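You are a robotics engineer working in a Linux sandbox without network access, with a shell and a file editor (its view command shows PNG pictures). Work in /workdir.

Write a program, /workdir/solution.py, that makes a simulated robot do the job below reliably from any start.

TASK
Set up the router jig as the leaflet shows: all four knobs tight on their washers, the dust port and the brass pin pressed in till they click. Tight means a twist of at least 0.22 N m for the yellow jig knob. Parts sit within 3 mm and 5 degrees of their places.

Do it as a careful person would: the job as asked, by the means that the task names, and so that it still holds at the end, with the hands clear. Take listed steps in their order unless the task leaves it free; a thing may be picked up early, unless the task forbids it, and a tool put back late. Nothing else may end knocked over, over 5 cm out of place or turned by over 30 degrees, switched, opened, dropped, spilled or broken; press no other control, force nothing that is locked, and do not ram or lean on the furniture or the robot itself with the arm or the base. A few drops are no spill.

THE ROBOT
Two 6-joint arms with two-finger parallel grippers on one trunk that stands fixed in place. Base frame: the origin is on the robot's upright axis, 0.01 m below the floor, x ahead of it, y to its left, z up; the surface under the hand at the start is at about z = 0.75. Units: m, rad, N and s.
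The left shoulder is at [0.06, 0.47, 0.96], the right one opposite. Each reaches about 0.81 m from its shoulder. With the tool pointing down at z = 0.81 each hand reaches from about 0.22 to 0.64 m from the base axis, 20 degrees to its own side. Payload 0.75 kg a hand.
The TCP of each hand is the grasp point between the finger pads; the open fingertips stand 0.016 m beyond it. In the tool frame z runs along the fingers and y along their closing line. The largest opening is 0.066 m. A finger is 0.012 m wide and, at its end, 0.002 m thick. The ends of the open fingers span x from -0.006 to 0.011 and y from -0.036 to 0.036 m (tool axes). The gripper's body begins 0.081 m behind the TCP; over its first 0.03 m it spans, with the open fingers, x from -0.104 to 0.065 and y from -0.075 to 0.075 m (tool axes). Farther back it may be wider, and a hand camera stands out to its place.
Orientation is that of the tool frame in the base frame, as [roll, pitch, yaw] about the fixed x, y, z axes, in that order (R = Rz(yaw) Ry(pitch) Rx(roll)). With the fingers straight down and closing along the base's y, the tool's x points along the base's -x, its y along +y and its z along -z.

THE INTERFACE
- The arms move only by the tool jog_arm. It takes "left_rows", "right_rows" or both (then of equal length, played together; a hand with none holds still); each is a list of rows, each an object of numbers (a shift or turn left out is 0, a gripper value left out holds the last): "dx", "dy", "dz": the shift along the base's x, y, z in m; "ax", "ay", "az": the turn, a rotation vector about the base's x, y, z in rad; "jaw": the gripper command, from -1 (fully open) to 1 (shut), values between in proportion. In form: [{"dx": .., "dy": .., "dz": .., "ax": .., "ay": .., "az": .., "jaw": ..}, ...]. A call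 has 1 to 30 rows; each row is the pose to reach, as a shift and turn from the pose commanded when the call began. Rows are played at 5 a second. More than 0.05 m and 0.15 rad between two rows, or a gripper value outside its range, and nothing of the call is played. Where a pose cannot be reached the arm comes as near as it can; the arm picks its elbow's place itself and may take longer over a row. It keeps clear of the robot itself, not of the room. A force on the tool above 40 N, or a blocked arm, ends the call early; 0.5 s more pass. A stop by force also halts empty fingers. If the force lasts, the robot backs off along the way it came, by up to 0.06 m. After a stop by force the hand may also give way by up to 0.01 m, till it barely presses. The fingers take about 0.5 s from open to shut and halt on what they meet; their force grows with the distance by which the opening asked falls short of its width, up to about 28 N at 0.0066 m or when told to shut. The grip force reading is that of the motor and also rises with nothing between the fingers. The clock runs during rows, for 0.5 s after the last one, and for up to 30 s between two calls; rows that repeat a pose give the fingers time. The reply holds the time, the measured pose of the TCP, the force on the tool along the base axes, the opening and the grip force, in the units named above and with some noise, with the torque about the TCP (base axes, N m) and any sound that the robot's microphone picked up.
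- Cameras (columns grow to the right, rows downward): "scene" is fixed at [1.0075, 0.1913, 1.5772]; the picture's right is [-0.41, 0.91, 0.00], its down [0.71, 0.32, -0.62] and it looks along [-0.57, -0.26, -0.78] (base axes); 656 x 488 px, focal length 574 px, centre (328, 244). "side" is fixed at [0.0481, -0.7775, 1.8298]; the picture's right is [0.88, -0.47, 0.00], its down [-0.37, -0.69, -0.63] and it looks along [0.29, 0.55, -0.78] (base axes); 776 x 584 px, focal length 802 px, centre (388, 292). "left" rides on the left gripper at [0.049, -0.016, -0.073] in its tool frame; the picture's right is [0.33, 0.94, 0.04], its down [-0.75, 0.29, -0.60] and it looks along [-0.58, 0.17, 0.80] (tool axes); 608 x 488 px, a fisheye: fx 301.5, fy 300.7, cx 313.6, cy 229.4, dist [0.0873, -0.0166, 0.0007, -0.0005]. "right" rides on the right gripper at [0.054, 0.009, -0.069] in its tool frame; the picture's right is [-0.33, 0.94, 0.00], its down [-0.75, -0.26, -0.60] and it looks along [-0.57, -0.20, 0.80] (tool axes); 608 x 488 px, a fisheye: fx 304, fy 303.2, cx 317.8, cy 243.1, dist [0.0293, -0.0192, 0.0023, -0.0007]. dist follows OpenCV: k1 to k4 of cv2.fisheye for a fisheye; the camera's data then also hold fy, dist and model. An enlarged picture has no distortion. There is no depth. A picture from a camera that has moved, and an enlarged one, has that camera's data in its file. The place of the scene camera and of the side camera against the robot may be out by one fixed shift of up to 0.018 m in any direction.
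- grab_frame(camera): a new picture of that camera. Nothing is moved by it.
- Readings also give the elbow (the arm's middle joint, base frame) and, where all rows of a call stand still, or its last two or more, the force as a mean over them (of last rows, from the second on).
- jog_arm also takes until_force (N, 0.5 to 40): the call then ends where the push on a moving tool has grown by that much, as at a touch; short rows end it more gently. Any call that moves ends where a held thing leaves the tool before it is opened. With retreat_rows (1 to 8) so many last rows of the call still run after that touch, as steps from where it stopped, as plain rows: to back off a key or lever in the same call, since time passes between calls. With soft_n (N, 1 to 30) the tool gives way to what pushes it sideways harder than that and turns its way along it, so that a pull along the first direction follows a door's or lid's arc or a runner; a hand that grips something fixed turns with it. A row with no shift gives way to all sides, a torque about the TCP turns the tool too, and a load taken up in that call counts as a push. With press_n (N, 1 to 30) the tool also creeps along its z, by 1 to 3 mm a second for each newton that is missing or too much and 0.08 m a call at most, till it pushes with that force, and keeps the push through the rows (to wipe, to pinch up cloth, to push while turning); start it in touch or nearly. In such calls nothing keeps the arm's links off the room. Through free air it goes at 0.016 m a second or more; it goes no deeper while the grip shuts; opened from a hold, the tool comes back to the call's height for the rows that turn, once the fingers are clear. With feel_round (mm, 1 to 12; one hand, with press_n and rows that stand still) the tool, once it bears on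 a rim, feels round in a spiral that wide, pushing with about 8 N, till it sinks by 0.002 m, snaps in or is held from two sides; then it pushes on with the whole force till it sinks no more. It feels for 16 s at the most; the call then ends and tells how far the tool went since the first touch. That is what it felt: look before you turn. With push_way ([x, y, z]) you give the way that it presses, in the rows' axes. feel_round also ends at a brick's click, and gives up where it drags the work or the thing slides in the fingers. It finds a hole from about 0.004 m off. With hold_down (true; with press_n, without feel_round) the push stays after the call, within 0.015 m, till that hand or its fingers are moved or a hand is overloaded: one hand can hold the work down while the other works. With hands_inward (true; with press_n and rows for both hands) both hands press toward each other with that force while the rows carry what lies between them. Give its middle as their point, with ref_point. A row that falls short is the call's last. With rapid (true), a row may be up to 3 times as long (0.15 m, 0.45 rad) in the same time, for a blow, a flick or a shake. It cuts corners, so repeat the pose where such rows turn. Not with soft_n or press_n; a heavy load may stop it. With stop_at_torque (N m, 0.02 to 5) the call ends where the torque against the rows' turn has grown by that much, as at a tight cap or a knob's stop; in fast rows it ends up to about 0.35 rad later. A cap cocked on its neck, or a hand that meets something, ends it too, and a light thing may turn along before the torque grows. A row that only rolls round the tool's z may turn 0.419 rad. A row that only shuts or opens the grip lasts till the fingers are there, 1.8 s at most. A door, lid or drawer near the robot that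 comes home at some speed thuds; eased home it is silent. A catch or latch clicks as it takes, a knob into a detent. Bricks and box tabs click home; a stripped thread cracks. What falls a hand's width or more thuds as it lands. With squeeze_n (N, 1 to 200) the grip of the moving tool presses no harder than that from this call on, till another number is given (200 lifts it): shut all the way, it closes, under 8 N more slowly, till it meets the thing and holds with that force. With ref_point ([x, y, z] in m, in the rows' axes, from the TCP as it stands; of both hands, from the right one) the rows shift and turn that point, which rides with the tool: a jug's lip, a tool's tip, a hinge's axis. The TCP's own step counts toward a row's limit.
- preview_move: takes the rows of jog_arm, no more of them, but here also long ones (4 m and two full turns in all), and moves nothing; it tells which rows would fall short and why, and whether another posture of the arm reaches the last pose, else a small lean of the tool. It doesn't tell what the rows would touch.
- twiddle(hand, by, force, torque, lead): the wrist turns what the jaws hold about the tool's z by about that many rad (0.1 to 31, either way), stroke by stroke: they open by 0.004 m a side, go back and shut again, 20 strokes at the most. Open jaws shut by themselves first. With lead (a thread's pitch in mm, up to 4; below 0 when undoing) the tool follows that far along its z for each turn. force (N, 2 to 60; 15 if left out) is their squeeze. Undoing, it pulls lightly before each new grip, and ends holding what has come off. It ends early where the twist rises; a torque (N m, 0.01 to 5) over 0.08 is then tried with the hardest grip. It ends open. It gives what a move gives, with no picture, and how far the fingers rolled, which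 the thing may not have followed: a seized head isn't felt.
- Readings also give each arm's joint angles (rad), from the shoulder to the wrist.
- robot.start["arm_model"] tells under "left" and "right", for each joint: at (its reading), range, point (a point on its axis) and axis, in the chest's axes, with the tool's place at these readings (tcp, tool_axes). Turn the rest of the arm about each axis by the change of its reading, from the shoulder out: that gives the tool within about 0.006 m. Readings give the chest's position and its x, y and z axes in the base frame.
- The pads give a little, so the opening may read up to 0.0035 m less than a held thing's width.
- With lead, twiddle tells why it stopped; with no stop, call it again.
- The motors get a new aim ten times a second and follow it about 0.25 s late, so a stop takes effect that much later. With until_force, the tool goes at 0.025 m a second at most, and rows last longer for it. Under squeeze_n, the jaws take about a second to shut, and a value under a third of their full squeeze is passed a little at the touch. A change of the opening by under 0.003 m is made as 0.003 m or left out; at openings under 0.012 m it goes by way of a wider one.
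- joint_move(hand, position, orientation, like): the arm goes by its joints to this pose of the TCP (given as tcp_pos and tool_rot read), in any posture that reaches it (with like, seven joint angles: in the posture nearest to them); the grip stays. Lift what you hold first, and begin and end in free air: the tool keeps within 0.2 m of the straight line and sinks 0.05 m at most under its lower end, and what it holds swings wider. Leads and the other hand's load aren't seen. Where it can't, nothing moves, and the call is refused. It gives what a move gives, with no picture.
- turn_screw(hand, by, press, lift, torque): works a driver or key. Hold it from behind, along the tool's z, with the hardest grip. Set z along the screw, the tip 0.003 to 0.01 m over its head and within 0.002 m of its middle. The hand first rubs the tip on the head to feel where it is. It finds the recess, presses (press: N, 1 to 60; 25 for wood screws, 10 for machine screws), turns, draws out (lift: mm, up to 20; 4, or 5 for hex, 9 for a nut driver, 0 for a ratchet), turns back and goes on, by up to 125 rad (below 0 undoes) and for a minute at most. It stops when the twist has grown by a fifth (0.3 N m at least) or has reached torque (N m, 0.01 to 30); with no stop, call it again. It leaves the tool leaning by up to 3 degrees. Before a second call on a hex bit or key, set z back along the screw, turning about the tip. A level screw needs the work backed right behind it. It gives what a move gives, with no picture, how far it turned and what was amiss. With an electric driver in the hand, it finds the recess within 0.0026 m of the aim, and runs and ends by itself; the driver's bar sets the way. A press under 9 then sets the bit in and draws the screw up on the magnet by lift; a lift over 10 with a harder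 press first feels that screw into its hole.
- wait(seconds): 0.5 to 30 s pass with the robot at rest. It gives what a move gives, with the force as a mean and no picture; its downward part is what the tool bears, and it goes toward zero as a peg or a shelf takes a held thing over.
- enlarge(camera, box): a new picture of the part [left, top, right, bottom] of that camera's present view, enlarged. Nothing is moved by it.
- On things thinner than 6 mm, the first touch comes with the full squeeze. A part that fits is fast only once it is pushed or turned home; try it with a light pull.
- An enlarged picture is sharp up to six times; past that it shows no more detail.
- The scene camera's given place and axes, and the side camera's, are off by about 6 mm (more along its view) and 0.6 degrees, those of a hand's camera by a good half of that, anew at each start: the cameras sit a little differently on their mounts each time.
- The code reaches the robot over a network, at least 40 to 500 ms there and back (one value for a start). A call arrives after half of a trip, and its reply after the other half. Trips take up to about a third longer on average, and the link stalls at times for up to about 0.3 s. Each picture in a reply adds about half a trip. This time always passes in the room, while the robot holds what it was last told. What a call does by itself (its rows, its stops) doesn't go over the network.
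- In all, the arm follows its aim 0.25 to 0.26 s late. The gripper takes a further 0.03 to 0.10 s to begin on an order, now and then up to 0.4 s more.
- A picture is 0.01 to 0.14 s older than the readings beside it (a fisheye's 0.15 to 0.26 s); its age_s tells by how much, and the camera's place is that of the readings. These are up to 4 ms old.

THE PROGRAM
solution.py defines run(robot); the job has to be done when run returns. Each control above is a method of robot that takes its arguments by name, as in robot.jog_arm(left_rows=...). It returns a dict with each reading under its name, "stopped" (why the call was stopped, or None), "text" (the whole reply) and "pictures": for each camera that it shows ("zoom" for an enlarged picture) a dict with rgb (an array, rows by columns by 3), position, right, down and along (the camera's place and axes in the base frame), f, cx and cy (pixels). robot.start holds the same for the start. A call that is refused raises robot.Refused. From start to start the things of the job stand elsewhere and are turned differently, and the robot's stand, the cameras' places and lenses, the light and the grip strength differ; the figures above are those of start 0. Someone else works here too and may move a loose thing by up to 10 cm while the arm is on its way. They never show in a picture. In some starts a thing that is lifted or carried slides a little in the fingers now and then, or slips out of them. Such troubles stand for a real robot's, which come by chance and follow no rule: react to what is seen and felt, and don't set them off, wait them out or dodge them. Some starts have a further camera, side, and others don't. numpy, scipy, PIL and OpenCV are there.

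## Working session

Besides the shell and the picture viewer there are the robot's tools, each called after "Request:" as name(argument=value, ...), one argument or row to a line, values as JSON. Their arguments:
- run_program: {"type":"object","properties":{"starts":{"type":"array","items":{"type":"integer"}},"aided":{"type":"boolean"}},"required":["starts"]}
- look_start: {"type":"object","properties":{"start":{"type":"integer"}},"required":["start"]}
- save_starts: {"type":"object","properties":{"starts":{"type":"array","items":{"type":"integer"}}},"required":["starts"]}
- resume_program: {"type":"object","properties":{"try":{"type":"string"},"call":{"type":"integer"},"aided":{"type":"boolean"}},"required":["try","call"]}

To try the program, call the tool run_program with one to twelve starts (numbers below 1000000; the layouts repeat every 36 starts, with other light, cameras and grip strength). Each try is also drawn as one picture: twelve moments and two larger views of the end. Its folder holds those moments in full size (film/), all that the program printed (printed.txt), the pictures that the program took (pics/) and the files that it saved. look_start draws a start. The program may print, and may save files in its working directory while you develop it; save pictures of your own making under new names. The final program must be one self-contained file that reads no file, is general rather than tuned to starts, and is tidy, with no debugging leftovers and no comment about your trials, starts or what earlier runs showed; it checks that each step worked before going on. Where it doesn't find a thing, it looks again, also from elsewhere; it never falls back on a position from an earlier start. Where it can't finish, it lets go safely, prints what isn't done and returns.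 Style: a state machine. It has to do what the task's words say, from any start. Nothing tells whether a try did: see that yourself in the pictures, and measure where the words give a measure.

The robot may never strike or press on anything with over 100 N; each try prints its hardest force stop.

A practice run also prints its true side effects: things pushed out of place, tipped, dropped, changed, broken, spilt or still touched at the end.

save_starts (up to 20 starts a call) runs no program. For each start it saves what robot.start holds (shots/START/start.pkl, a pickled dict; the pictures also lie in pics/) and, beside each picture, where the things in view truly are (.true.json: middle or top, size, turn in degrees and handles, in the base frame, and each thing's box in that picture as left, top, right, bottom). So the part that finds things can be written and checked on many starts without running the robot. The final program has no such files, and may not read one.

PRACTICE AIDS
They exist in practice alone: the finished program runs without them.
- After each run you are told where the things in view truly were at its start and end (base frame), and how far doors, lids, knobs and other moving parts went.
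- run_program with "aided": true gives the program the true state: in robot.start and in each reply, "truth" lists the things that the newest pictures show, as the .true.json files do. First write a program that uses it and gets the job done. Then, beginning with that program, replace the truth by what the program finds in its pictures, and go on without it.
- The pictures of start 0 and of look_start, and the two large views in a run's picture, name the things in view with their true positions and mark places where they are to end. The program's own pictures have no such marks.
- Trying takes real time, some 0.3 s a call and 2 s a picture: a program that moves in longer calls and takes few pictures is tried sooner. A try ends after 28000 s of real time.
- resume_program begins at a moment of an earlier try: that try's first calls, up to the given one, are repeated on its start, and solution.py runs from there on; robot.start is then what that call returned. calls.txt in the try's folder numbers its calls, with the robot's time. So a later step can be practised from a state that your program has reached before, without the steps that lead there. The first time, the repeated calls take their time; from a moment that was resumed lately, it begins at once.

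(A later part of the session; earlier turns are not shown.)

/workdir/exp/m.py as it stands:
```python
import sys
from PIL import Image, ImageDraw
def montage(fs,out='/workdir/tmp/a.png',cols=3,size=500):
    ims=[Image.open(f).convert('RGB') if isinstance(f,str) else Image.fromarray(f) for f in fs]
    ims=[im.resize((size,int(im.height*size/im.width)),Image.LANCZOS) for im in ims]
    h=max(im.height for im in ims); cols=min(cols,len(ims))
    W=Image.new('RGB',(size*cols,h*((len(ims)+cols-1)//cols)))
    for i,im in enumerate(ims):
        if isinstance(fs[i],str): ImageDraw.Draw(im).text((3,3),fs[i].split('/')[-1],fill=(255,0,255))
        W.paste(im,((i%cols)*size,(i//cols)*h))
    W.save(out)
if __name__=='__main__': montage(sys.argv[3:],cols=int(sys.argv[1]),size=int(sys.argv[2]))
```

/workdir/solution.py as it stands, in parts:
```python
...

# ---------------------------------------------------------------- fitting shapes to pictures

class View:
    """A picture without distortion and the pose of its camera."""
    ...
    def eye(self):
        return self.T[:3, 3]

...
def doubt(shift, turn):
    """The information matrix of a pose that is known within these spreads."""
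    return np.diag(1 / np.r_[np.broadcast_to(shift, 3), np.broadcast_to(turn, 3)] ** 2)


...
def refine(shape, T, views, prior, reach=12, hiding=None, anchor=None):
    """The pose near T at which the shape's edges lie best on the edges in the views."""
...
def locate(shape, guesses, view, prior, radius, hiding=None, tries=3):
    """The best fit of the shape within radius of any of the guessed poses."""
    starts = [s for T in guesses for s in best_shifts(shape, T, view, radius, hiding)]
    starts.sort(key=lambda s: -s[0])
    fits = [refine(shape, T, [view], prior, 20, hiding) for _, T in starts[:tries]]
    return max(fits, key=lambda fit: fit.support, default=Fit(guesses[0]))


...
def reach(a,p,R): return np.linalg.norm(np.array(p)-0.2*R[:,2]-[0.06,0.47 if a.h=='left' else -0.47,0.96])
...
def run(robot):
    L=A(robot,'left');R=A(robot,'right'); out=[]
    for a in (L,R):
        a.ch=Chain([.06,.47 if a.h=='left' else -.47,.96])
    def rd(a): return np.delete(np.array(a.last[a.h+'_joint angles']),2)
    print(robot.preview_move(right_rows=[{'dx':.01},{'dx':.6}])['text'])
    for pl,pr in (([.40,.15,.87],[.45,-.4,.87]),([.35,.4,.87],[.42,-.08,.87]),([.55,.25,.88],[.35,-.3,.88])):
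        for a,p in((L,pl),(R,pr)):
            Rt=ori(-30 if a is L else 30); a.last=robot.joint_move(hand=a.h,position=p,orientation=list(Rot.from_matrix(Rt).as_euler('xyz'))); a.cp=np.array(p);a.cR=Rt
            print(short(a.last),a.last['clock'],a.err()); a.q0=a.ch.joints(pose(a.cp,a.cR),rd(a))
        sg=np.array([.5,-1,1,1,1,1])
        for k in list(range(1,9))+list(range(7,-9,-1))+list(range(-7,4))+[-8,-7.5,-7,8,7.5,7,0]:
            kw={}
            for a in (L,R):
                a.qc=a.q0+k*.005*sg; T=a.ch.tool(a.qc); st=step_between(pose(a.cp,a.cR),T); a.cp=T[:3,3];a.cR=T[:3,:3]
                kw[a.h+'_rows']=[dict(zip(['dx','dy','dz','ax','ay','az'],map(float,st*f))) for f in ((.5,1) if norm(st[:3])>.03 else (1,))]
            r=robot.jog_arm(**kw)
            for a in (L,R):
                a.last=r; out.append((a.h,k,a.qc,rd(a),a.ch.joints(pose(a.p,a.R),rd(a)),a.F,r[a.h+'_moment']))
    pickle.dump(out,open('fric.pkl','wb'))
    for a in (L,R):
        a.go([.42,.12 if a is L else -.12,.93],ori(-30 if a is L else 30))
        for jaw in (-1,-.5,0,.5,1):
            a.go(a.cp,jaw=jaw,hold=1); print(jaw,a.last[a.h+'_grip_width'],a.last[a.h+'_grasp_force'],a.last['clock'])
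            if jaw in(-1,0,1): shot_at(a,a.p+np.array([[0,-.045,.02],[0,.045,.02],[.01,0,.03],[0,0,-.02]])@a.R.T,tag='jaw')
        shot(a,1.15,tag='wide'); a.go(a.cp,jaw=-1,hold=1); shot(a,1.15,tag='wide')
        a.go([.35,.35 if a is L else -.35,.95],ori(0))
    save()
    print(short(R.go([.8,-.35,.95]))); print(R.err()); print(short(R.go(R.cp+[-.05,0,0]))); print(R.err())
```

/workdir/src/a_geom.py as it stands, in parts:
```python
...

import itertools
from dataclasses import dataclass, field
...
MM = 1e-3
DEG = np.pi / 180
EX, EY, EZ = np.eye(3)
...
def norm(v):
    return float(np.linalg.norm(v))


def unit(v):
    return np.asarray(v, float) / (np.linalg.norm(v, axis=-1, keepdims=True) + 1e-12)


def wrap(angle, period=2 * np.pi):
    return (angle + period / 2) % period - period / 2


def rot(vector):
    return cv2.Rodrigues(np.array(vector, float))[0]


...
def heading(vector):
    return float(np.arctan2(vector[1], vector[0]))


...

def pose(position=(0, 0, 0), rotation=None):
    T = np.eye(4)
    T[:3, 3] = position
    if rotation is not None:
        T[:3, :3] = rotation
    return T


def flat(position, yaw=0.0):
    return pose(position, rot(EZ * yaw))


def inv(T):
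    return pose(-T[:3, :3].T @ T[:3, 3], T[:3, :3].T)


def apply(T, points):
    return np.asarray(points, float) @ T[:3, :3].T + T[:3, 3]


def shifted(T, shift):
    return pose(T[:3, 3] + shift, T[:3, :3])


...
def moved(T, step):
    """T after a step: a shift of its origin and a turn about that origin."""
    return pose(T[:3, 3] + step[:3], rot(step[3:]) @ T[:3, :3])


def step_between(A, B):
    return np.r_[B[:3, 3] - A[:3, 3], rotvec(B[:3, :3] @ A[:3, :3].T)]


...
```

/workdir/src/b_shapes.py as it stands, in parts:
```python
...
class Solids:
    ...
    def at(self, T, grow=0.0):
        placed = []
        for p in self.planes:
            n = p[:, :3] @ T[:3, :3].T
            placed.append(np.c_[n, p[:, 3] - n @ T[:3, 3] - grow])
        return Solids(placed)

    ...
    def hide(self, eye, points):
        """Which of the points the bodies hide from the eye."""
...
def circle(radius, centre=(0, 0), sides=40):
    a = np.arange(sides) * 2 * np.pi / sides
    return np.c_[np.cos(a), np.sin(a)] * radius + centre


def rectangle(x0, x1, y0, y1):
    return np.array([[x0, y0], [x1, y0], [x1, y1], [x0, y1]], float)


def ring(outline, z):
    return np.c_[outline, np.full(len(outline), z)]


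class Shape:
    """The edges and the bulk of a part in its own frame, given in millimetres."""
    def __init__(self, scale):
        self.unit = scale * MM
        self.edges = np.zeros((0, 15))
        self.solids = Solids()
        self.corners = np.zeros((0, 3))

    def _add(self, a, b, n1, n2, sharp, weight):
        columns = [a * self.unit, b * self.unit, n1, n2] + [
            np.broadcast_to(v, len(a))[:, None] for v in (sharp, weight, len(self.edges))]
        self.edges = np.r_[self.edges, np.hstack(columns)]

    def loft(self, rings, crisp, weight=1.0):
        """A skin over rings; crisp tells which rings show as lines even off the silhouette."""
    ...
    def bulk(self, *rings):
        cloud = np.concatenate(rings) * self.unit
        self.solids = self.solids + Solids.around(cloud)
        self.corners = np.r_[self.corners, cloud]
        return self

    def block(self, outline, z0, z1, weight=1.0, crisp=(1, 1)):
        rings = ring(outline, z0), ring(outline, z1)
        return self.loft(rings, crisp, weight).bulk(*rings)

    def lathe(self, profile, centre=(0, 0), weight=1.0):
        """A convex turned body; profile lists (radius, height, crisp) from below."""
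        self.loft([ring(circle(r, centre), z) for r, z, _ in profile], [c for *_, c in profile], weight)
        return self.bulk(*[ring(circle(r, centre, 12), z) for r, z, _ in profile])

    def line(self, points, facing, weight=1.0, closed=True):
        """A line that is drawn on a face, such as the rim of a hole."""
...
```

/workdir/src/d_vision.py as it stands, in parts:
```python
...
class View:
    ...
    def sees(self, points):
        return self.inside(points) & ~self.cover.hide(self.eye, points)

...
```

View /workdir/tmp/a.png

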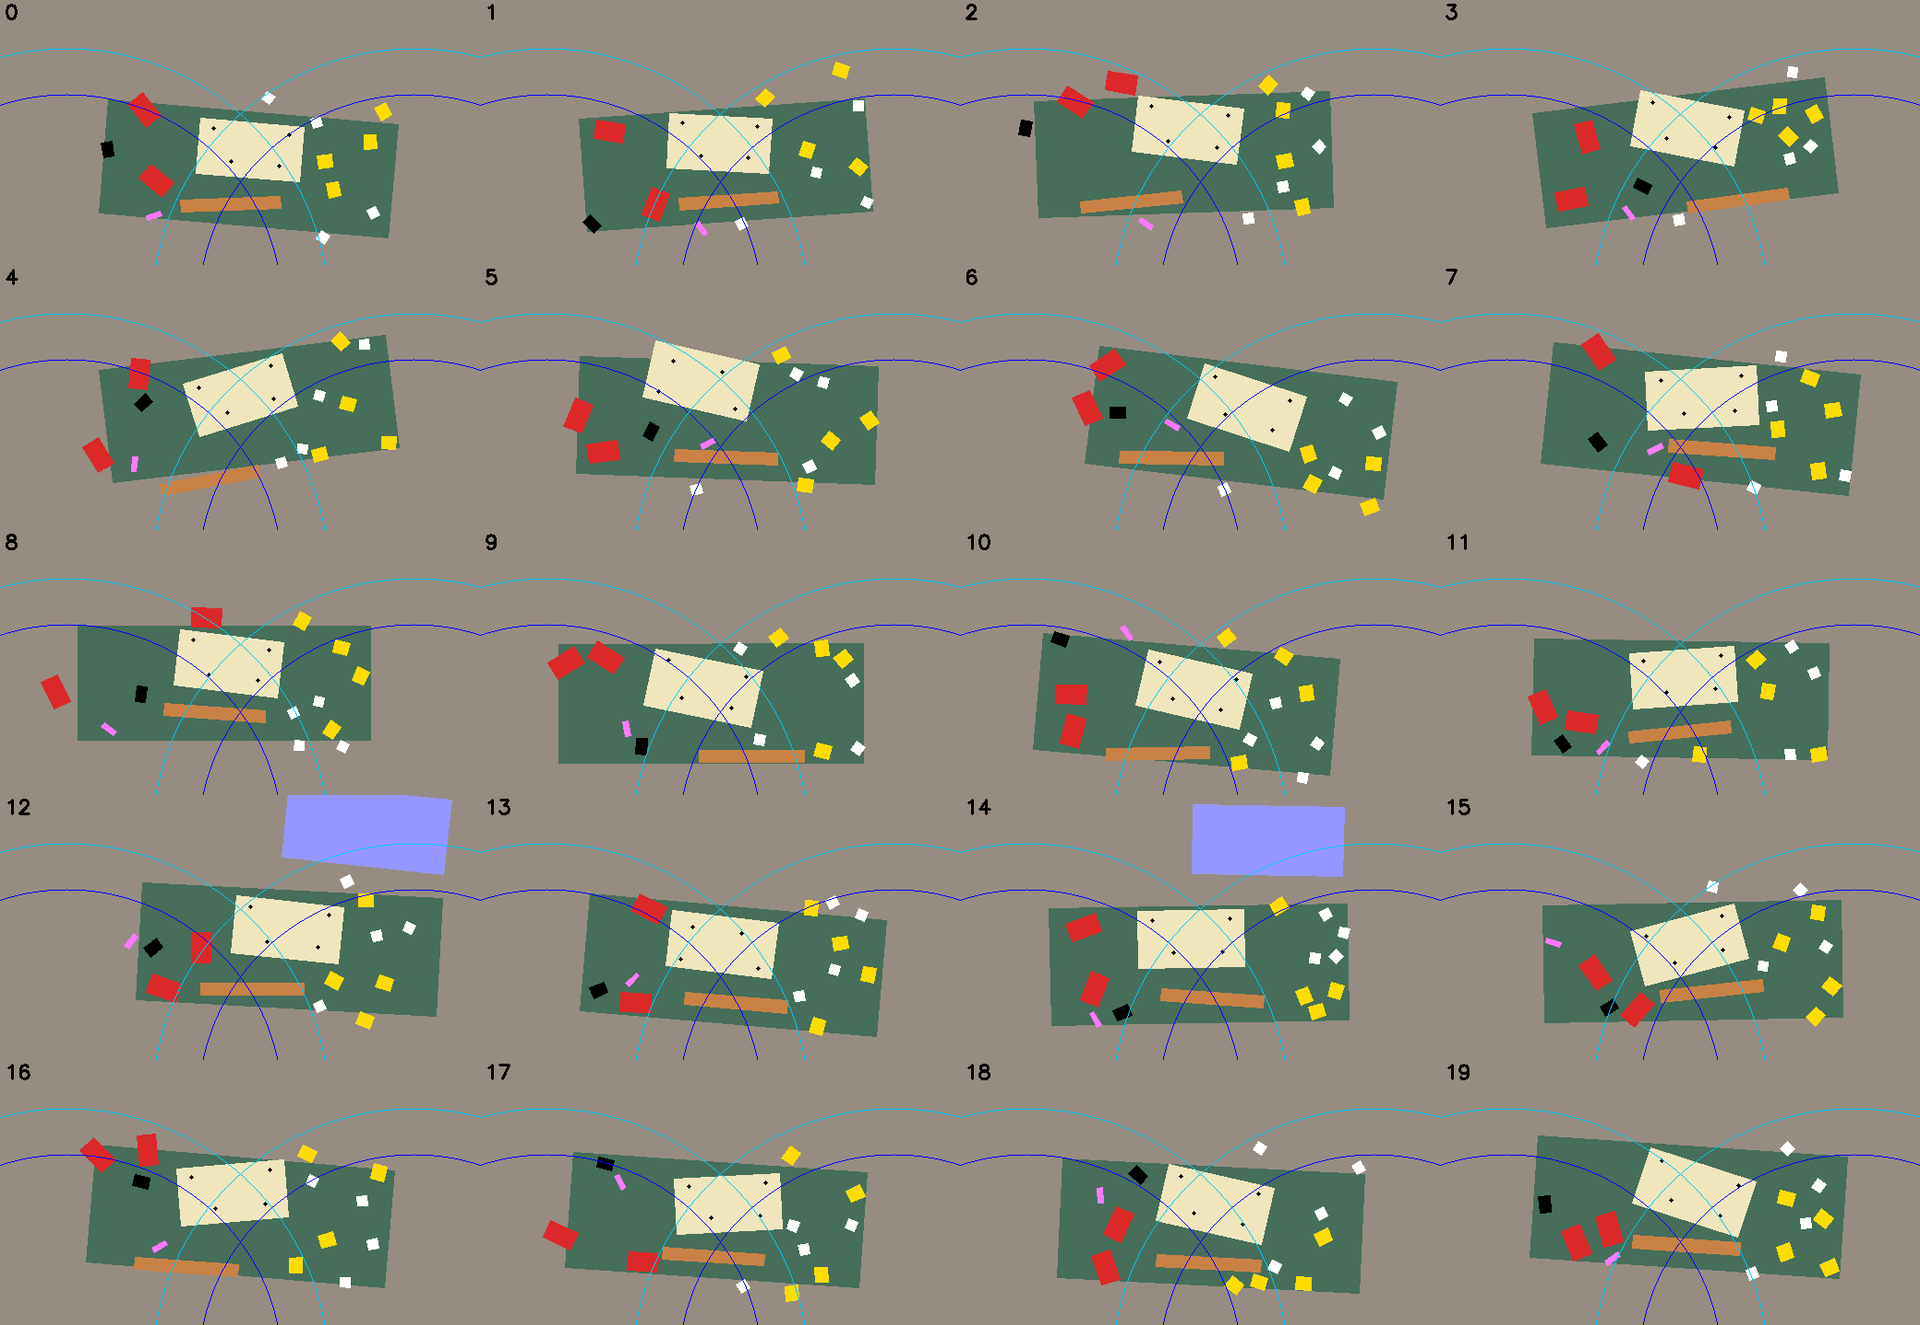

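View /workdir/tmp/b.png

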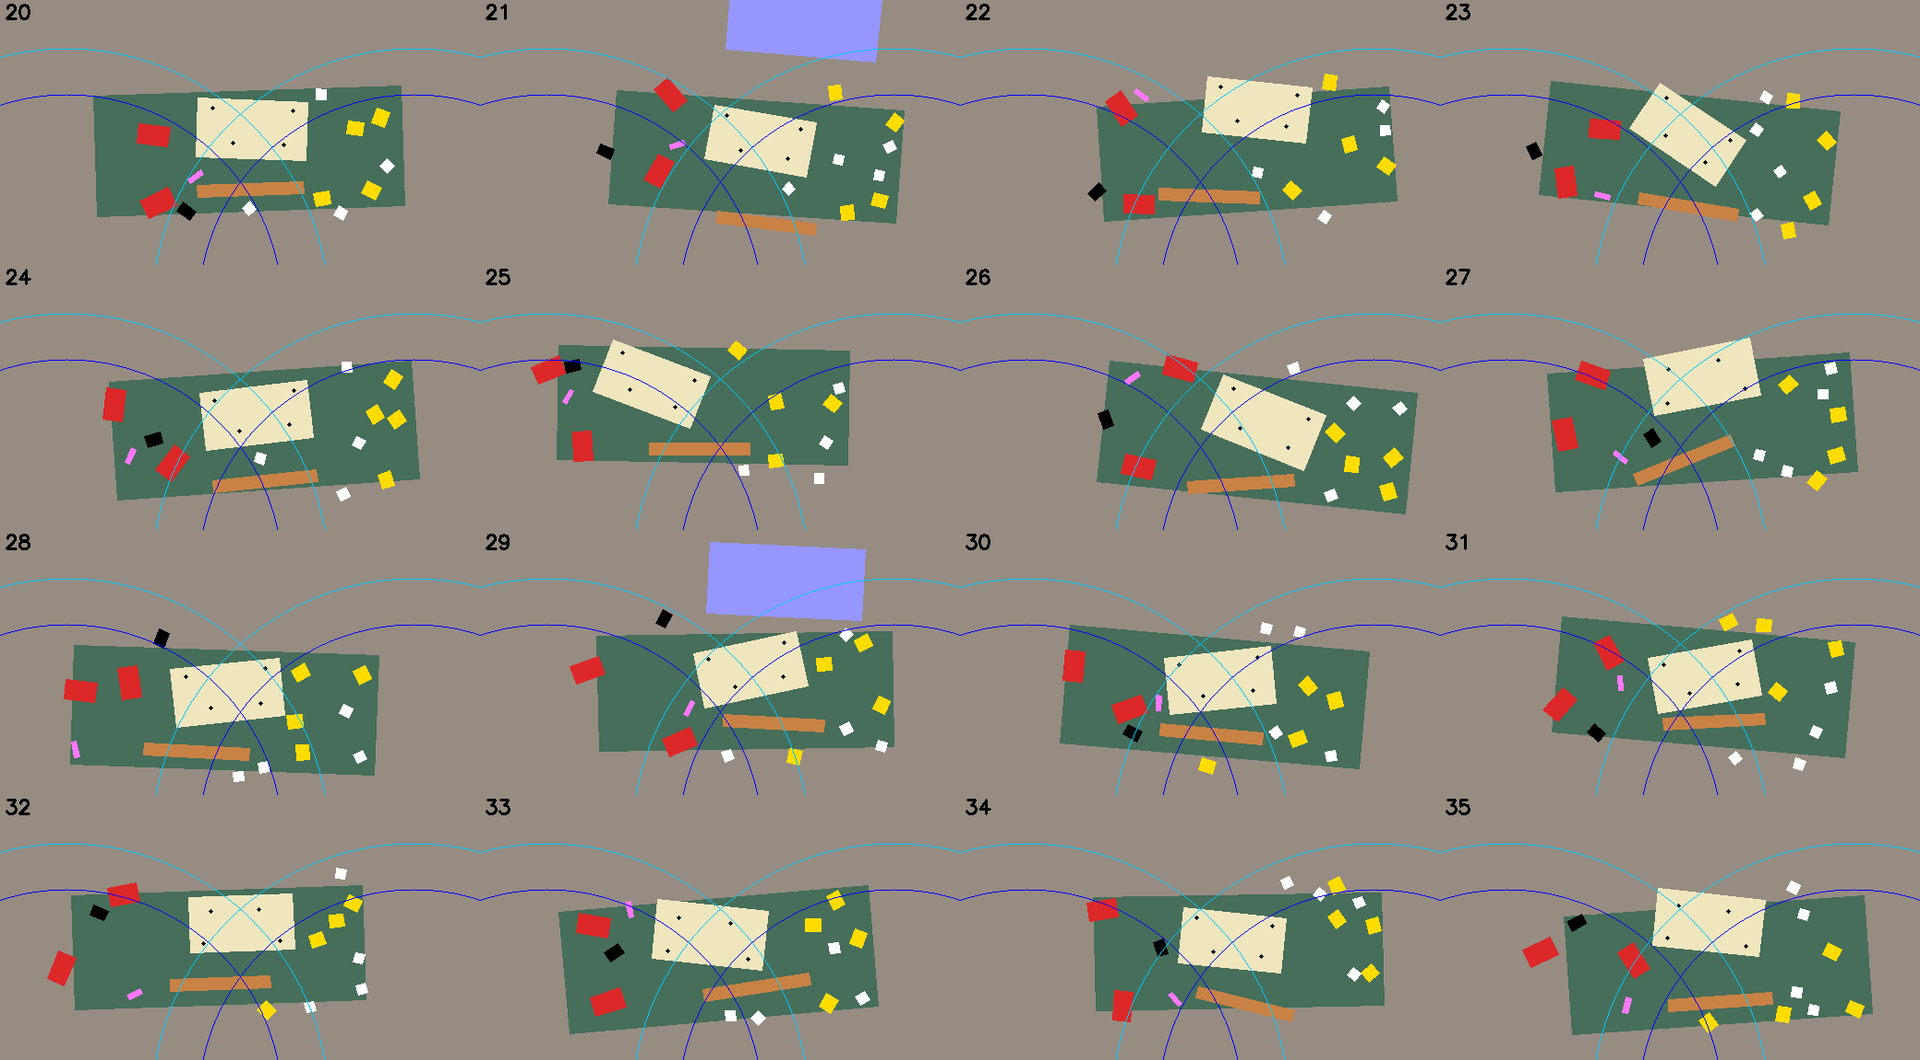

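```bash
cd /workdir && python3 - <<'E'
import re
p='src/b_shapes.py'; s=open(p).read()
s=s.replace("""        self.corners = np.zeros((0, 3))

""","""        self.clouds = []

    @property
    def corners(self):
        return np.concatenate(self.clouds)

""")
s=s.replace("self.corners = np.r_[self.corners, cloud]","self.clouds.append(cloud)")
s=s.replace("""        columns = [a * self.unit, b * self.unit, n1, n2] + [
            np.broadcast_to(v, len(a))[:, None] for v in (sharp, weight, len(self.edges))]
        self.edges = np.r_[self.edges, np.hstack(columns)]
""","""        rows = np.c_[a * self.unit, b * self.unit, n1, n2, np.tile([sharp, weight], (len(a), 1))]
        self.edges = np.r_[self.edges, rows]
""").replace("np.zeros((0, 15))","np.zeros((0, 14))")
open(p,'w').write(s)
p='src/a_geom.py'; s=open(p).read()
s=s.replace('''def pose(position=(0, 0, 0), rotation=None):
    T = np.eye(4)
    T[:3, 3] = position
    if rotation is not None:
        T[:3, :3] = rotation
    return T


def flat(position, yaw=0.0):
    return pose(position, rot(EZ * yaw))
''','''def spin(axis, angles):
    """Rotations by each of the angles about one axis."""
    K = np.cross(np.eye(3), axis)
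    angles = np.asarray(angles, float)[..., None, None]
    return np.eye(3) + np.sin(angles) * K + (1 - np.cos(angles)) * (K @ K)


def pose(position=(0, 0, 0), rotation=np.eye(3)):
    T = np.zeros(np.broadcast_shapes(np.shape(position)[:-1], np.shape(rotation)[:-2]) + (4, 4))
    T[..., :3, :3], T[..., :3, 3], T[..., 3, 3] = rotation, position, 1
    return T


def flat(position, yaw=0.0):
    return pose(position, spin(EZ, yaw))
''')
s=s.replace('''    return np.asarray(points, float) @ T[:3, :3].T + T[:3, 3]
''','''    if T.ndim > 2:
        return points @ np.swapaxes(T[..., :3, :3], -1, -2) + T[..., None, :3, 3]
    return np.asarray(points, float) @ T[:3, :3].T + T[:3, 3]
''')
s=s.replace("return pose(T[:3, 3] + shift, T[:3, :3])","return pose(T[..., :3, 3] + shift, T[..., :3, :3])")
s=s.replace('''def wrap(''','''def lengths(vectors):
    return np.linalg.norm(vectors, axis=-1)


def lattice(*ticks):
    return np.array(list(itertools.product(*ticks)), float)


def wrap(''')
open(p,'w').write(s)
E
cat > src/c_parts.py <<'E'


# ---------------------------------------------------------------- the parts, in millimetres at full size

FENCE_STUDS = [(110, 55), (-110, 55)]
COMB_STUDS = [(88, -38), (-52, -38)]
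PIN_HOLE, PORT_HOLE = (-132, 6), (0, 3)
BASE_HEIGHT, FENCE_HEIGHT, COMB_HEIGHT, WASHER_HEIGHT, BOARD_HEIGHT = 22, 40, 18, 9, 9.5
FENCE_STUD_HEIGHT, COMB_STUD_HEIGHT, DOWEL_HEIGHT, DOWEL_SPACING = 61.5, 39.6, 11.2, 42


def base_shape(scale):
    shape = Shape(scale).block(rectangle(-150, 150, -80, 80), 0.5 - BASE_HEIGHT, 0)
    shape.line(ring(circle(14.9, (0, 32)), 0), EZ, 2).line(ring(circle(4.1, PIN_HOLE), 0), EZ, 2)
    posts = [(spot, FENCE_STUD_HEIGHT) for spot in FENCE_STUDS] + [(spot, COMB_STUD_HEIGHT) for spot in COMB_STUDS]
    posts += [((x - DOWEL_SPACING, y), DOWEL_HEIGHT) for x, y in COMB_STUDS]
    for spot, top in posts:
        shape.lathe([(4, 0, None), (4, top - 1.6, 0), (2.6, top, 0)], spot)
    return shape


def fence_shape(scale):
    shape = Shape(scale).block(rectangle(-145, 145, -17, 17), 0, FENCE_HEIGHT)
    for x, _ in FENCE_STUDS:
        shape.line(ring(circle(4.5, (x, 0)), FENCE_HEIGHT), EZ, 3)
    shape.line(ring(circle(10.2, PORT_HOLE), FENCE_HEIGHT), EZ, 3)
    return shape.line([(-20, -17, 0), (-20, -17, 24), (20, -17, 24), (20, -17, 0)], -EY, 2, closed=False)


def comb_shape(scale):
    shape = Shape(scale).block(rectangle(-64, 22, -16, 12), 0, COMB_HEIGHT)
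    for x, (z, facing) in itertools.product((0, -DOWEL_SPACING), ((COMB_HEIGHT, EZ), (0, -EZ))):
        shape.line(ring(circle(4.5, (x, 0)), z), facing, 2)
    for k, x in enumerate(np.arange(22, -50, -7)):
        tooth = np.array([(x - 4, 12), (x, 12), (x - 13, 38), (x - 16, 38)])
        shape.block(tooth, 0, COMB_HEIGHT, 0.7 if k in (0, 10) else 0.12)
    return shape


def washer_shape(scale):
    shape = Shape(scale).lathe([(13.7, 0, 0), (14, 0.3, 1), (14, 8.7, 1), (13.7, WASHER_HEIGHT, 0)])
    return shape.line(ring(circle(4.45), WASHER_HEIGHT), EZ, 1.5).line(ring(circle(4.45), 0), -EZ, 1.5)


def knob_shape(scale):
    def star(radius):
        a = np.arange(72) * 2 * np.pi / 72
        return np.c_[np.cos(a), np.sin(a)] * (radius + 2.55 * np.cos(6 * a))[:, None]

    shape = Shape(scale).lathe([(11, 0, 0), (11, 9.2, None)])
    outer, inner = star(18.55), star(18.0)
    shape.loft([ring(inner, 9.2), ring(outer, 9.8), ring(outer, 22), ring(inner, 22.6)], [0.5, 0, 0, 0.5])
    core = circle(16, sides=12)
    shape.bulk(ring(core, 9.2), ring(core, 22.6))
    for k in range(3):
        lobes = np.roll(outer, 4 - 12 * k, axis=0)[np.r_[0:9:2, 36:45:2]]
        shape.bulk(ring(lobes, 9.2), ring(lobes, 22.6))
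    return shape.line(ring(circle(6.55), 22.6), EZ).line(ring(circle(4.3), 0), -EZ)


def pin_shape(scale):
    shape = Shape(scale).lathe([(2.7, -11, 0), (3.9, -9.8, 0), (3.9, 0, None)], weight=2)
    return shape.lathe([(7, 0, 0.5), (7, 29.7, 0), (6.2, 31.5, 0), (4.4, 32.3, 0)])


def port_shape(scale):
    shape = Shape(scale).lathe([(8.8, -10, 0), (9.9, -8.9, 0), (9.9, 0, None)], weight=1.5)
    shape.lathe([(15.5, 0, 0.3), (15.5, 3.6, 0.3)]).lathe([(13.5, 3.6, None), (13.5, 34, 0.3)])
    return shape.line(ring(circle(11), 34), EZ, 0.3)


# ---------------------------------------------------------------- the gripper, in its tool frame

WIDEST = 0.066
TIP, TIP_EDGE = 16.9, (-0.85, 9.3)
PAD_CENTRE = np.array([4.2, 0, 11.9]) * MM


def finger_section(z, opening, side):
    """The outline of a finger at z millimetres along the tool."""
    back = (TIP - z) / (TIP + 20)
    inner, outer = opening / MM / 2 + np.array([-0.27 + 3.4 * min(back, 1), 0.5 + 15.5 * min(back, 1.7)])
    bulge = 12 * np.clip(back - 1, 0, 0.5)
    x0, x1 = TIP_EDGE[0] - 12.35 * back, TIP_EDGE[1] + 7.9 * back + bulge
    return ring(rectangle(x0, x1, *sorted((side * inner, side * outer))), z)


def finger_shape(opening):
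    shape = Shape(1)
    for side in (1, -1):
        root, bulge, middle, tip = (finger_section(z, opening, side) for z in (-81, -40, -20, TIP))
        shape.loft([middle, tip], [None, 0]).bulk(middle, tip).bulk(root, bulge, middle)
    return shape
E
cat > src/e_kin.py <<'E'


# ---------------------------------------------------------------- arm kinematics

UPPER, CRANK, FOREARM, WRIST = 0.3, 0.05955, 0.3, 0.1997
LOWEST = np.array([-2.0, -1.6, 0.45, -2.6, 0.3, -2.9])
HIGHEST = np.array([2.0, 1.12, 2.9, 2.6, 2.08, 2.9])
ENCODER = 2 * np.pi / 4096
DOWN = np.diag([-1.0, 1.0, -1.0])


class Chain:
    """Kinematics of one arm, for single poses or stacks of them; the left arm mirrors the right one."""

    def __init__(self, shoulder):
        self.shoulder = np.array(shoulder, float)
        self.side = 1.0 if shoulder[1] < 0 else -1.0

    def frames(self, q):
        """The joints' points and axes, and the pose of the tool."""
        s, q = self.side, np.moveaxis(q, -1, 0)
        turn = spin(EZ, s * q[0])
        elbow = self.shoulder + turn @ spin(EY, q[1]) @ np.array([CRANK, 0, UPPER])
        fore = turn @ spin(EY, q[1] + q[2] - np.pi / 2) @ spin(EX, s * q[3])
        wrist = elbow + fore[..., 0] * FOREARM
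        hand = fore @ spin(EY, q[4]) @ spin(EX, s * q[5])
        points = [self.shoulder, self.shoulder, elbow, wrist, wrist, wrist]
        axes = [s * EZ, turn[..., 1], turn[..., 1], s * fore[..., 0], fore[..., 1], s * hand[..., 0]]
        return points, axes, pose(wrist + hand[..., 0] * WRIST, hand @ spin(EY, np.pi / 2))

    def tool(self, q):
        return self.frames(q)[2]

    def jacobian(self, q, point):
        points, axes, _ = self.frames(q)
        return np.r_[np.cross(axes, point - np.array(points)).T, np.transpose(axes)]

    def joints(self, T):
        """The joint angles for a tool pose, with the elbow up; NaN where it is out of reach."""
        s, link, crank = self.side, np.hypot(UPPER, CRANK), np.arctan2(CRANK, UPPER)
        x, y, z = np.moveaxis(T[..., :3, 3] - T[..., :3, 2] * WRIST - self.shoulder, -1, 0)
        bend = (x * x + y * y + z * z - link ** 2 - FOREARM ** 2) / (2 * link * FOREARM)
        bend = np.arccos(np.where(np.abs(bend) <= 1, bend, np.nan))
        yaw = np.arctan2(y, x)
        pitch = np.arctan2(np.hypot(x, y), z) - np.arctan2(FOREARM * np.sin(bend), link + FOREARM * np.cos(bend))
        M = spin(EY, np.pi / 2 - pitch - bend) @ spin(EZ, -yaw) @ T[..., :3, :3] @ spin(EY, -np.pi / 2)
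        roll, twist = np.arctan2(M[..., 1, 0], -M[..., 2, 0]), np.arctan2(M[..., 0, 1], M[..., 0, 2])
        nod = np.arccos(np.clip(M[..., 0, 0], -1, 1))
        return np.stack([s * yaw, pitch - crank, bend + crank, s * roll, nod, s * twist], -1)
E
cat > src/f_arm.py <<'E'


# ---------------------------------------------------------------- one arm

class Setback(Exception):
    """A step that did not come out as planned."""


def camera_pose(picture):
    u, _, vt = np.linalg.svd(np.c_[picture["right"], picture["down"], picture["along"]])
    return pose(picture["position"], u @ vt)


class Arm:
    """Moves an arm to true poses, allowing for its joints' offsets and friction."""

    def __init__(self, robot, name):
        self.robot, self.name = robot, name
        start = robot.start
        self.chain = Chain(np.add(start["chest position"], start["arm_model"][name]["point"][1]))
        self.lens = start["pictures"][name]
        self.note(start)
        self.rated_mount = inv(self.chain.tool(self.reading)) @ camera_pose(self.lens)
        self.errors = np.zeros(12)
        self.aim, self.ways = None, np.zeros(6)
        self.opening = WIDEST

    def note(self, reply):
        self.reply = reply
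        self.reading = np.delete(reply[self.name + "_joint angles"], 2)
        self.width = reply[self.name + "_grip_width"]

    @property
    def offsets(self):
        return self.errors[:6]

    @property
    def mount(self):
        return moved(self.rated_mount, self.errors[6:])

    @property
    def tool(self):
        return self.chain.tool(self.reading + self.offsets)

    def joints(self, T):
        """The joint readings at which the tool truly is at T."""
        return self.chain.joints(T) - self.offsets

    def reaches(self, T, margin=0.0):
        q = self.joints(T)
        return ((q > LOWEST + margin) & (q < HIGHEST - margin)).all(-1)

    # ------------------------------------------------------------ moving

    def lag(self, q, ways):
        """How far the aim has to lead each joint when it turns these ways."""
        lever = norm((self.chain.tool(q)[:3, 3] - self.chain.shoulder)[:2])
        rising = np.array([2.5, 1 - 15 * lever, 2, 2.5, 3, 4]) * MM
        falling = np.array([-2.5, -10 - 65 * lever, -11.5, -2.5, -5.5, -2]) * MM
        return (rising + falling) / 2 + ways * (rising - falling) / 2

    def resume(self):
        """Gives the arm a known aim again, where it stands."""
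        self.aim, self.ways = self.reading + self.lag(self.reading, 0), np.zeros(6)
        T = self.chain.tool(self.aim)
        angles = Rotation.from_matrix(T[:3, :3]).as_euler("xyz")
        try:
            self.note(self.robot.joint_move(hand=self.name, position=T[:3, 3].tolist(), orientation=angles.tolist(),
                                            like=np.insert(self.aim, 2, 0).tolist()))
        except self.robot.Refused:
            pass

    def jog(self, steps, opening=None, **options):
        """Plays steps from the present aim; tells whether all of them were played."""
        rows = [dict(zip(("dx", "dy", "dz", "ax", "ay", "az"), map(float, step))) for step in steps]
        if opening is not None:
            self.opening = float(np.clip(opening, 0, WIDEST))
            rows[0]["jaw"] = 1 - 2 * self.opening / WIDEST
        self.note(self.robot.jog_arm(**{self.name + "_rows": rows}, **options))
        whole = not self.reply["stopped"] and "out of reach" not in self.reply["text"]
        if options or not whole:
            self.aim = None
        return whole

    def play(self, aims, opening=None):
        rows, before = [], self.aim
        for aim in aims:
            step = step_between(self.chain.tool(before), self.chain.tool(aim))
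            count = int(max(norm(step[:3]) / 0.044, norm(step[3:]) / 0.135)) + 1
            rows += list(np.linspace(before, aim, count + 1)[1:])
            before = aim
        for batch in np.array_split(np.array(rows), (len(rows) + 21) // 22):
            origin = self.chain.tool(self.aim)
            if not self.jog([step_between(origin, T) for T in self.chain.tool(batch)], opening):
                raise Setback(f"the {self.name} arm's move ended early: {self.reply['stopped'] or 'out of reach'}")
            self.aim, opening = batch[-1], None

    def follow(self, path, opening=None):
        """Takes the joints through these readings."""
        if self.aim is None:
            self.resume()
        aims, before, ways = [], self.reading, self.ways
        idle = np.abs(np.array(path) - before).max(0) < 0.6 * ENCODER
        surplus = np.clip(self.aim - before - self.lag(before, ways), -0.008, 0.008)
        for q in path:
            now = np.where(idle | (q == before), ways, np.sign(q - before))
            surplus = np.where(now == ways, surplus * np.exp(-np.abs(q - before) / 0.3), 0)
            aims.append(np.where(idle, self.aim, q + self.lag(q, now) + surplus))
            before, ways = q, now
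        self.play(aims + aims[-1:], opening)
        self.ways = ways

    def glide(self, goal, stride=0.012, opening=None):
        """Moves the tool along a straight line."""
        step = step_between(self.tool, goal)
        count = int(max(norm(step[:3]) / stride, norm(step[3:]) / 0.1)) + 1
        path = self.joints(np.array([moved(self.tool, step * k / count) for k in range(1, count + 1)]))
        if not ((path > LOWEST - 0.1) & (path < HIGHEST + 0.09)).all():
            raise Setback(f"the {self.name} arm can't follow a straight line there")
        self.follow(path, opening)

    def trim(self, goal, point, tolerance=0.5 * MM, tries=3):
        """Brings a point of the tool to its goal, across the vertical by the wrist, which is finest."""
        for _ in range(tries):
            here = apply(self.tool, point)
            miss = np.r_[apply(goal, point) - here, step_between(self.tool, goal)[3:]]
            if norm(miss[:2]) < tolerance and abs(miss[2]) < 2 * tolerance and norm(miss[3:]) < 25 * tolerance:
                return
            J = self.chain.jacobian(self.reading + self.offsets, here)
            change = self.joints(goal) - self.reading
            if np.isnan(change).any():
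                return
            change[:3] *= np.abs(change[:3]) > 1.6 * ENCODER
            weights = np.array([1, 1, 0.3, 0.03, 0.03, 0.1])
            change[3:] += np.linalg.lstsq(J[:, 3:] * weights[:, None], (miss - J @ change) * weights, rcond=None)[0]
            self.follow([self.reading + change])

    def grip(self, opening):
        self.jog(np.zeros((2, 6)), opening)

    # ------------------------------------------------------------ looking

    def pixels(self, points):
        """Where points in the camera's frame fall in its fisheye picture."""
        lens, across = self.lens, lengths(points[..., :2]) + 1e-9
        angle = np.arctan2(across, points[..., 2])
        bent = angle * np.polyval(np.r_[lens["dist"][::-1], 1], np.minimum(angle, 1.3) ** 2)
        return points[..., :2] * (bent / across)[..., None] * [lens["f"], lens["fy"]] + [lens["cx"], lens["cy"]]

    @property
    def field(self):
        """The corners of the part of the picture that is used."""
        return np.array([[self.lens["cx"] - 240, 0], [self.lens["cx"] + 240, self.lens["cy"] + 170]])

    def look(self, points=None, pad=0.0):
        """An undistorted picture of these points and the room within pad of them, or of everything."""
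        low, high = self.field
        if points is not None:
            seen = apply(inv(self.tool @ self.mount), points)
            spots, border = self.pixels(seen), 6 + pad / lengths(seen).min() * self.lens["f"]
            middle, half = (spots.max(0) + spots.min(0)) / 2, np.maximum(np.ptp(spots, axis=0) / 2 + border, 40)
            low, high = np.clip(middle - half, low, high - 60), np.clip(middle + half, low + 60, high)
        reply = self.robot.enlarge(camera=self.name, box=[int(v) for v in (*low, *high)])
        return self.view(reply["pictures"]["zoom"], self.reading, self.width)

    def view(self, picture, reading, width):
        tool = self.chain.tool(reading + self.offsets)
        view = View(picture, tool @ self.mount, finger_shape(width).solids.at(tool, 1.5 * MM))
        view.source = self, picture, reading, width
        return view


class Calibration:
    """Finds the joints' offsets, the cameras' mounts and the jig's size from pictures of the base."""

    def __init__(self, arms):
        self.arms = arms
        self.scale = 0.96
        self.places = []
        self.sightings = []
        self.mounts = {}

    def see_fingers(self, arm, views):
        views = [View(view.source[1], arm.rated_mount) for view in views]
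        shape, prior = finger_shape(WIDEST), doubt(3 * MM, 0.004)
        starts = [locate(shape, [np.eye(4)], view, prior, 9 * MM).T for view in views]
        fit = max((refine(shape, T, views, prior, 7, anchor=np.eye(4)) for T in starts), key=lambda f: f.support)
        if fit.support > 0.4:
            self.mounts[arm] = inv(fit.T) @ arm.rated_mount

    def see_base(self, view, T):
        """Adds a sighting of the base at its latest place."""
        arm, _, reading, _ = view.source
        seen = inv(view.T) @ T
        self.sightings.append((arm, reading, seen[:3, 3] / self.scale, seen[:3, :3], len(self.places) - 1))

    @property
    def base(self):
        return flat(self.places[-1][:3], self.places[-1][3])

    def solve(self):
        spreads = np.r_[np.full(6, 0.05), np.full(3, 3.5 * MM), np.full(3, 0.006)]
        groups = [[np.array(column) for column in zip(*[s[1:] for s in self.sightings if s[0] is arm])]
                  for arm in self.arms]
        guesses = np.array(self.places)

        def misses(x):
            scale, places = x[24], x[25:].reshape(-1, 4)
            out = [[(scale - 0.96) / 0.04], np.diff(places[:, 2]) / (0.2 * MM), (places - guesses).ravel()]
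            for arm, errors, group in zip(self.arms, x[:24].reshape(2, 12), groups):
                mount = moved(arm.rated_mount, errors[6:])
                out.append(errors / spreads)
                if arm in self.mounts:
                    tips = [pose(-PAD_CENTRE) @ M for M in (mount, self.mounts[arm])]
                    step = step_between(np.eye(4), tips[0] @ inv(tips[1]))
                    out.append(step / np.repeat([0.25 * MM, 0.005], 3))
                if group:
                    readings, positions, rotations, place = group
                    seen = arm.chain.tool(readings + errors[:6]) @ mount @ pose(positions * scale, rotations)
                    turns = seen[:, :3, :3] @ spin(EZ, -places[place, 3])
                    turns = (turns - np.swapaxes(turns, 1, 2))[:, [2, 0, 1], [1, 2, 0]] / 2
                    out += [(seen[:, :3, 3] - places[place, :3]).ravel() / (0.5 * MM), turns.ravel() / 0.003]
            return np.concatenate(out)

        x = np.concatenate([arm.errors for arm in self.arms] + [[self.scale]] + self.places)
        x = least_squares(misses, x, loss="soft_l1", f_scale=2.5, x_scale=0.01, max_nfev=40).x
        for arm, errors in zip(self.arms, x[:24].reshape(2, 12)):
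            arm.errors = errors
        self.scale, self.places = x[24], list(x[25:].reshape(-1, 4))
        self.misses = misses(x)
E
cat > exp/build.sh <<'E'
#!/bin/bash
# usage: exp/build.sh [extra files...]  -> solution.py
cd /workdir; cat src/*.py "$@" > solution.py; python3 -m py_compile solution.py && wc -l solution.py
E
chmod +x exp/build.sh; python3 - <<'E'
exec(open('/workdir/exp/dev.py').read())
class R: start=pickle.load(open('/workdir/shots/0/start.pkl','rb'))
for n in('left','right'):
    a=Arm(R,n); print(a.tool[:3,3]*1e3,R.start[n+'_tcp_pos'],a.joints(a.tool)-a.reading, a.reaches(np.array([a.tool,shifted(a.tool,EX)])), a.mount[:3,3]*1e3)
E
```

```text
[ 316.65  159.44 1035.96] [0.3168, 0.1591, 1.036] [ 0.  0. -0. -0.  0. -0.] [ True False] [ 50.58 -15.32 -72.02]
[ 267.01 -113.36 1064.96] [0.2668, -0.1131, 1.0644] [ 0. -0.  0. -0. -0.  0.] [ True False] [ 53.62   9.99 -67.22]
```

```bash
cd /workdir && cat > src/g_room.py <<'E'


# ---------------------------------------------------------------- clearance, travel and viewpoints

PLATFORM = lattice((-0.2, 0.19), (-0.62, 0.62), (0.875,))
SPAN = 0.595


@functools.lru_cache(maxsize=None)
def hand_points(opening_mm):
    """Points on the gripper in groups, each with the room it needs beside and below it."""
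    def outlines(levels, count):
        points = []
        for z, side in itertools.product(levels, (1, -1)):
            a, _, b, _ = finger_section(z, opening_mm * MM, side)
            points.append(lattice(np.linspace(a[0], b[0], count), (a[1], b[1]), (z,)))
        return np.concatenate(points) * MM

    body = lattice(np.linspace(-100, 62, 6), np.linspace(-70, 70, 5), (-81,))
    back = np.r_[lattice((-100, 0, 62), (-70, 0, 70), (-111,)), lattice((-50, 50), (-50, 50), (-160, -220))]
    camera = lattice((42, 64), (-28, 0, 28), (-60,))
    return [(outlines((TIP, 12, 6, 0), 3), 2, 0.8), (outlines((-8, -16, -26, -38, -52, -66), 4), 5, 3),
            (np.r_[body, back, camera] * MM, 16, 6)]


class Relief:
    """The height of everything that stands on the table, seen from above."""

    CELL, CORNER, SIZE = 2 * MM, np.array([-0.05, -0.9]), (500, 900)

    def __init__(self, floor, clouds):
        heights = np.full(self.SIZE, floor, np.float32)
        for cloud in sorted(clouds, key=lambda c: c[:, 2].max()):
            outline = cv2.convexHull(((cloud[:, :2] - self.CORNER) / self.CELL * 8).astype(np.int32)[:, ::-1].copy())
            cv2.fillConvexPoly(heights, outline, float(cloud[:, 2].max()), shift=3)
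        self.layers = {0: heights}

    def height(self, points, beside=0):
        """The greatest height within so many millimetres of each point."""
        if beside not in self.layers:
            size = 2 * round(beside * MM / self.CELL) + 1
            self.layers[beside] = cv2.dilate(self.layers[0], cv2.getStructuringElement(cv2.MORPH_ELLIPSE, (size, size)))
        cells = np.clip(np.rint((points[..., :2] - self.CORNER) / self.CELL).astype(int), 0, np.array(self.SIZE) - 1)
        return self.layers[beside][cells[..., 0], cells[..., 1]]

    def room(self, tools, opening, load=None, wider=0):
        """How far a gripper, and its load, could sink from each of these poses."""
        groups = hand_points(round(opening / MM)) + ([] if load is None else [(load, 4, 0)])
        room = np.full(len(tools), np.inf)
        for points, beside, below in groups:
            for part in np.array_split(np.arange(len(tools)), len(tools) // 1000 + 1):
                world = apply(tools[part], points)
                spare = (world[..., 2] - self.height(world, beside + wider)).min(-1) - below * MM
                room[part] = np.minimum(room[part], spare)
        return room


def raised(arm, T, rise):
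    """T higher by rise, and drawn in as far as the arm needs to get there."""
    wrist = T[..., :3, 3] - T[..., :3, 2] * WRIST + EZ * rise - arm.chain.shoulder
    out = wrist * [1, 1, 0]
    excess = np.maximum(1 - np.sqrt(np.maximum(SPAN ** 2 - wrist[..., 2] ** 2, 0.01)) / lengths(out), 0)
    return shifted(T, EZ * rise - out * excess[..., None])


def travel(arm, goal, relief, load=None, opening=None):
    """Takes the tool to the goal over whatever lies between, and no higher than needed."""
    start, widest = arm.tool, max(arm.width, opening or 0)
    routes = []
    for rise in np.arange(0, 0.3, 0.015):
        height = min(start[2, 3], goal[2, 3]) + rise
        ends = [[raised(arm, T, h) for h in np.arange(0.015, height - T[2, 3] + 1e-6, 0.015)] for T in (start, goal)]
        up, down = (arm.joints(np.array([T] + more)) for T, more in zip((start, goal), ends))
        up[0] = arm.reading
        count = int(np.max(np.abs(down[-1] - up[-1]) / [0.02, 0.02, 0.025, 0.06, 0.06, 0.08])) + 2
        across = np.linspace(up[-1], down[-1], count)
        path = np.r_[up[:-1], across, down[-2::-1]]
        if np.isnan(path).any() or (path[:, 4] > HIGHEST[4] + 0.08).any():
            continue
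        tools = arm.chain.tool(across + arm.offsets)
        away = np.minimum(*(lengths(tools[:, :2, 3] - T[:2, 3]) + 0.1 * np.abs(across - q).max(1)
                            for T, q in ((start, up[0]), (goal, down[0]))))
        near = relief.room(tools, widest, load)
        far = relief.room(tools, widest, load, wider=12) - 0.015
        routes.append((min(np.where(away < 0.015, near, far).min(), 0), -rise, np.r_[up[1:-1], across[::3], down[::-1]]))
        if routes[-1][0] == 0:
            break
    if not routes or max(r[0] for r in routes) < -0.012:
        raise Setback(f"no free way for the {arm.name} arm")
    path = max(routes, key=lambda r: r[:2])[2]
    last = np.linspace(path[-2], path[-1], 4)[1:]
    arm.follow(np.r_[path[:-1], last], opening)


def viewpoints(arm, targets, distances, relief, load=None):
    """Free poses from which the hand's camera faces the targets, and the share of them that each shows."""
    centre, mount = targets.mean(0), arm.mount
    outward = heading(centre - arm.chain.shoulder)
    turn, lean, swing, distance = lattice(np.arange(12) * 30 * DEG, np.array([-15, 0, 15, 30, 42]) * DEG,
                                          np.array([-20, 0, 20]) * DEG, distances).T
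    rotations = spin(EZ, outward) @ spin(EX, swing) @ spin(EY, -lean) @ spin(EZ, turn) @ DOWN
    spot = mount[:3, 3] + distance[:, None] * unit([-0.3, 0, 1])
    tools = pose(centre - (rotations @ spot[..., None])[..., 0], rotations)
    tools = tools[arm.reaches(tools, 0.06)]
    tools = tools[relief.room(tools, WIDEST, load, wider=12) > 0.015]
    local = (targets - tools[:, None, :3, 3]) @ tools[:, :3, :3]
    spots = arm.pixels(apply(inv(mount), local))
    shown = ((spots > arm.field[0] + 10) & (spots < arm.field[1] - 10)).all(-1)
    shown &= ~finger_shape(WIDEST).solids.hide(mount[:3, 3], local.reshape(-1, 3)).reshape(shown.shape)
    steepness = unit((tools @ mount)[:, :3, 3] - centre)[:, 2]
    return tools, shown.mean(1) * np.clip((steepness - 0.45) / 0.3, 0, 1)
E
sed -i 's/^import itertools/import functools\nimport itertools/' src/a_geom.py
cat > exp/x.py <<'E'


# ---- dev helpers
import pickle, os, time
np.set_printoptions(suppress=True,precision=2,linewidth=170)
def truth(name):
    T=pickle.load(open('/workdir/tmp/truth.pkl','rb'))
    s=int(os.getcwd().split('start')[-1].split('_')[0])%36
    return [t for t in T[s] if name in t['name']]
def pack(v):
    a,p,q,w=v.source
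    return (a.name,{**p,'rgb':cv2.imencode('.jpg',p['rgb'],[1,97])[1]},q,w)
MOVES=[]
_follow=Arm.follow
def follow(self,path,opening=None):
    q0=self.reading; _follow(self,path,opening); MOVES.append((self.name,q0,np.array(path[-1]),self.reading,self.aim,self.ways,len(path)))
Arm.follow=follow
def park(arm,relief):
    travel(arm,pose(arm.chain.shoulder+[.27,-.04*arm.chain.side,.08],DOWN),relief)
E
cat > exp/e4.py <<'E'
def run(robot):
    arms=[Arm(robot,n) for n in('left','right')]; cal=Calibration(arms)
    sky=Relief(0.9,[PLATFORM]); b=truth('base')[0]
    B=flat([*b['centre'][:2],b['foot_top_z'][0]+.021],b['yaw']*DEG); cal.places=[np.r_[B[:3,3],b['yaw']*DEG]]
    for a in arms: park(a,sky)
    views=[]
    for a in arms:
        mine=[]
        for x,y,d in((.33,.42,.36),(.56,.40,.36),(.58,.18,.36),(.32,.14,.36),(.5,0,.38)):
            c=np.array([x,-a.chain.side*y,.75]); P=c+lattice((-.1,0,.1),(-.1,0,.1),(0,))
            tools,shown=viewpoints(a,P,[d],sky)
            cost=-shown*4+.3*np.abs(a.joints(tools)-a.reading).max(1)-4*unit((tools@a.mount)[:,:3,3]-c)[:,2]
            travel(a,tools[cost.argmin()],sky); mine.append(a.look())
        cal.see_fingers(a,mine[:4])
        P=apply(B,lattice(np.linspace(-.15,.15,5),(-.08,0,.08),(0,.03)))
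        tools,shown=viewpoints(a,P,[.22,.28,.34],sky); tools=tools[shown>.8*shown.max()]; Q=a.joints(tools)
        W=np.array([3,3,3,1.5,1.5,1]); got=[a.reading]; pick=[]
        for k in range(6):
            i=np.min([lengths((Q-g)*W) for g in got],0).argmax(); got.append(Q[i]); pick.append(i)
        while pick:
            i=min(pick,key=lambda i:np.abs(Q[i]-a.reading).max()); pick.remove(i)
            travel(a,tools[i],sky); mine.append(a.look())
        park(a,sky); views+=mine
    t=time.process_time()
    for v in views:
        if v.sees(apply(B,lattice((-.15,0,.15),(-.08,.08),(0,)))).mean()<.6: continue
        f=locate(base_shape(cal.scale),[B],v,doubt(.02,.1),.035); f=refine(base_shape(cal.scale),f.T,[v],doubt(.02,.1),12)
        if f.support>.55: cal.see_base(v,f.T)
    cal.solve()
    print(len(cal.sightings),'scale',cal.scale,b['size'][0]/.3,'place',(cal.places[0]-np.r_[B[:3,3],b['yaw']*DEG])*1e3,'rms',cal.misses.std(),len(cal.mounts),'cpu',time.process_time()-t,time.process_time())
    for a in arms: print(a.errors*1e3)
    pickle.dump(dict(views=[pack(v) for v in views],errors=[a.errors for a in arms],scale=cal.scale,place=cal.places[0],moves=MOVES,start={k:v for k,v in robot.start.items()}),open('log.pkl','wb'))
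E
exp/build.sh exp/x.py exp/e4.py
```

```text
966 solution.py
```

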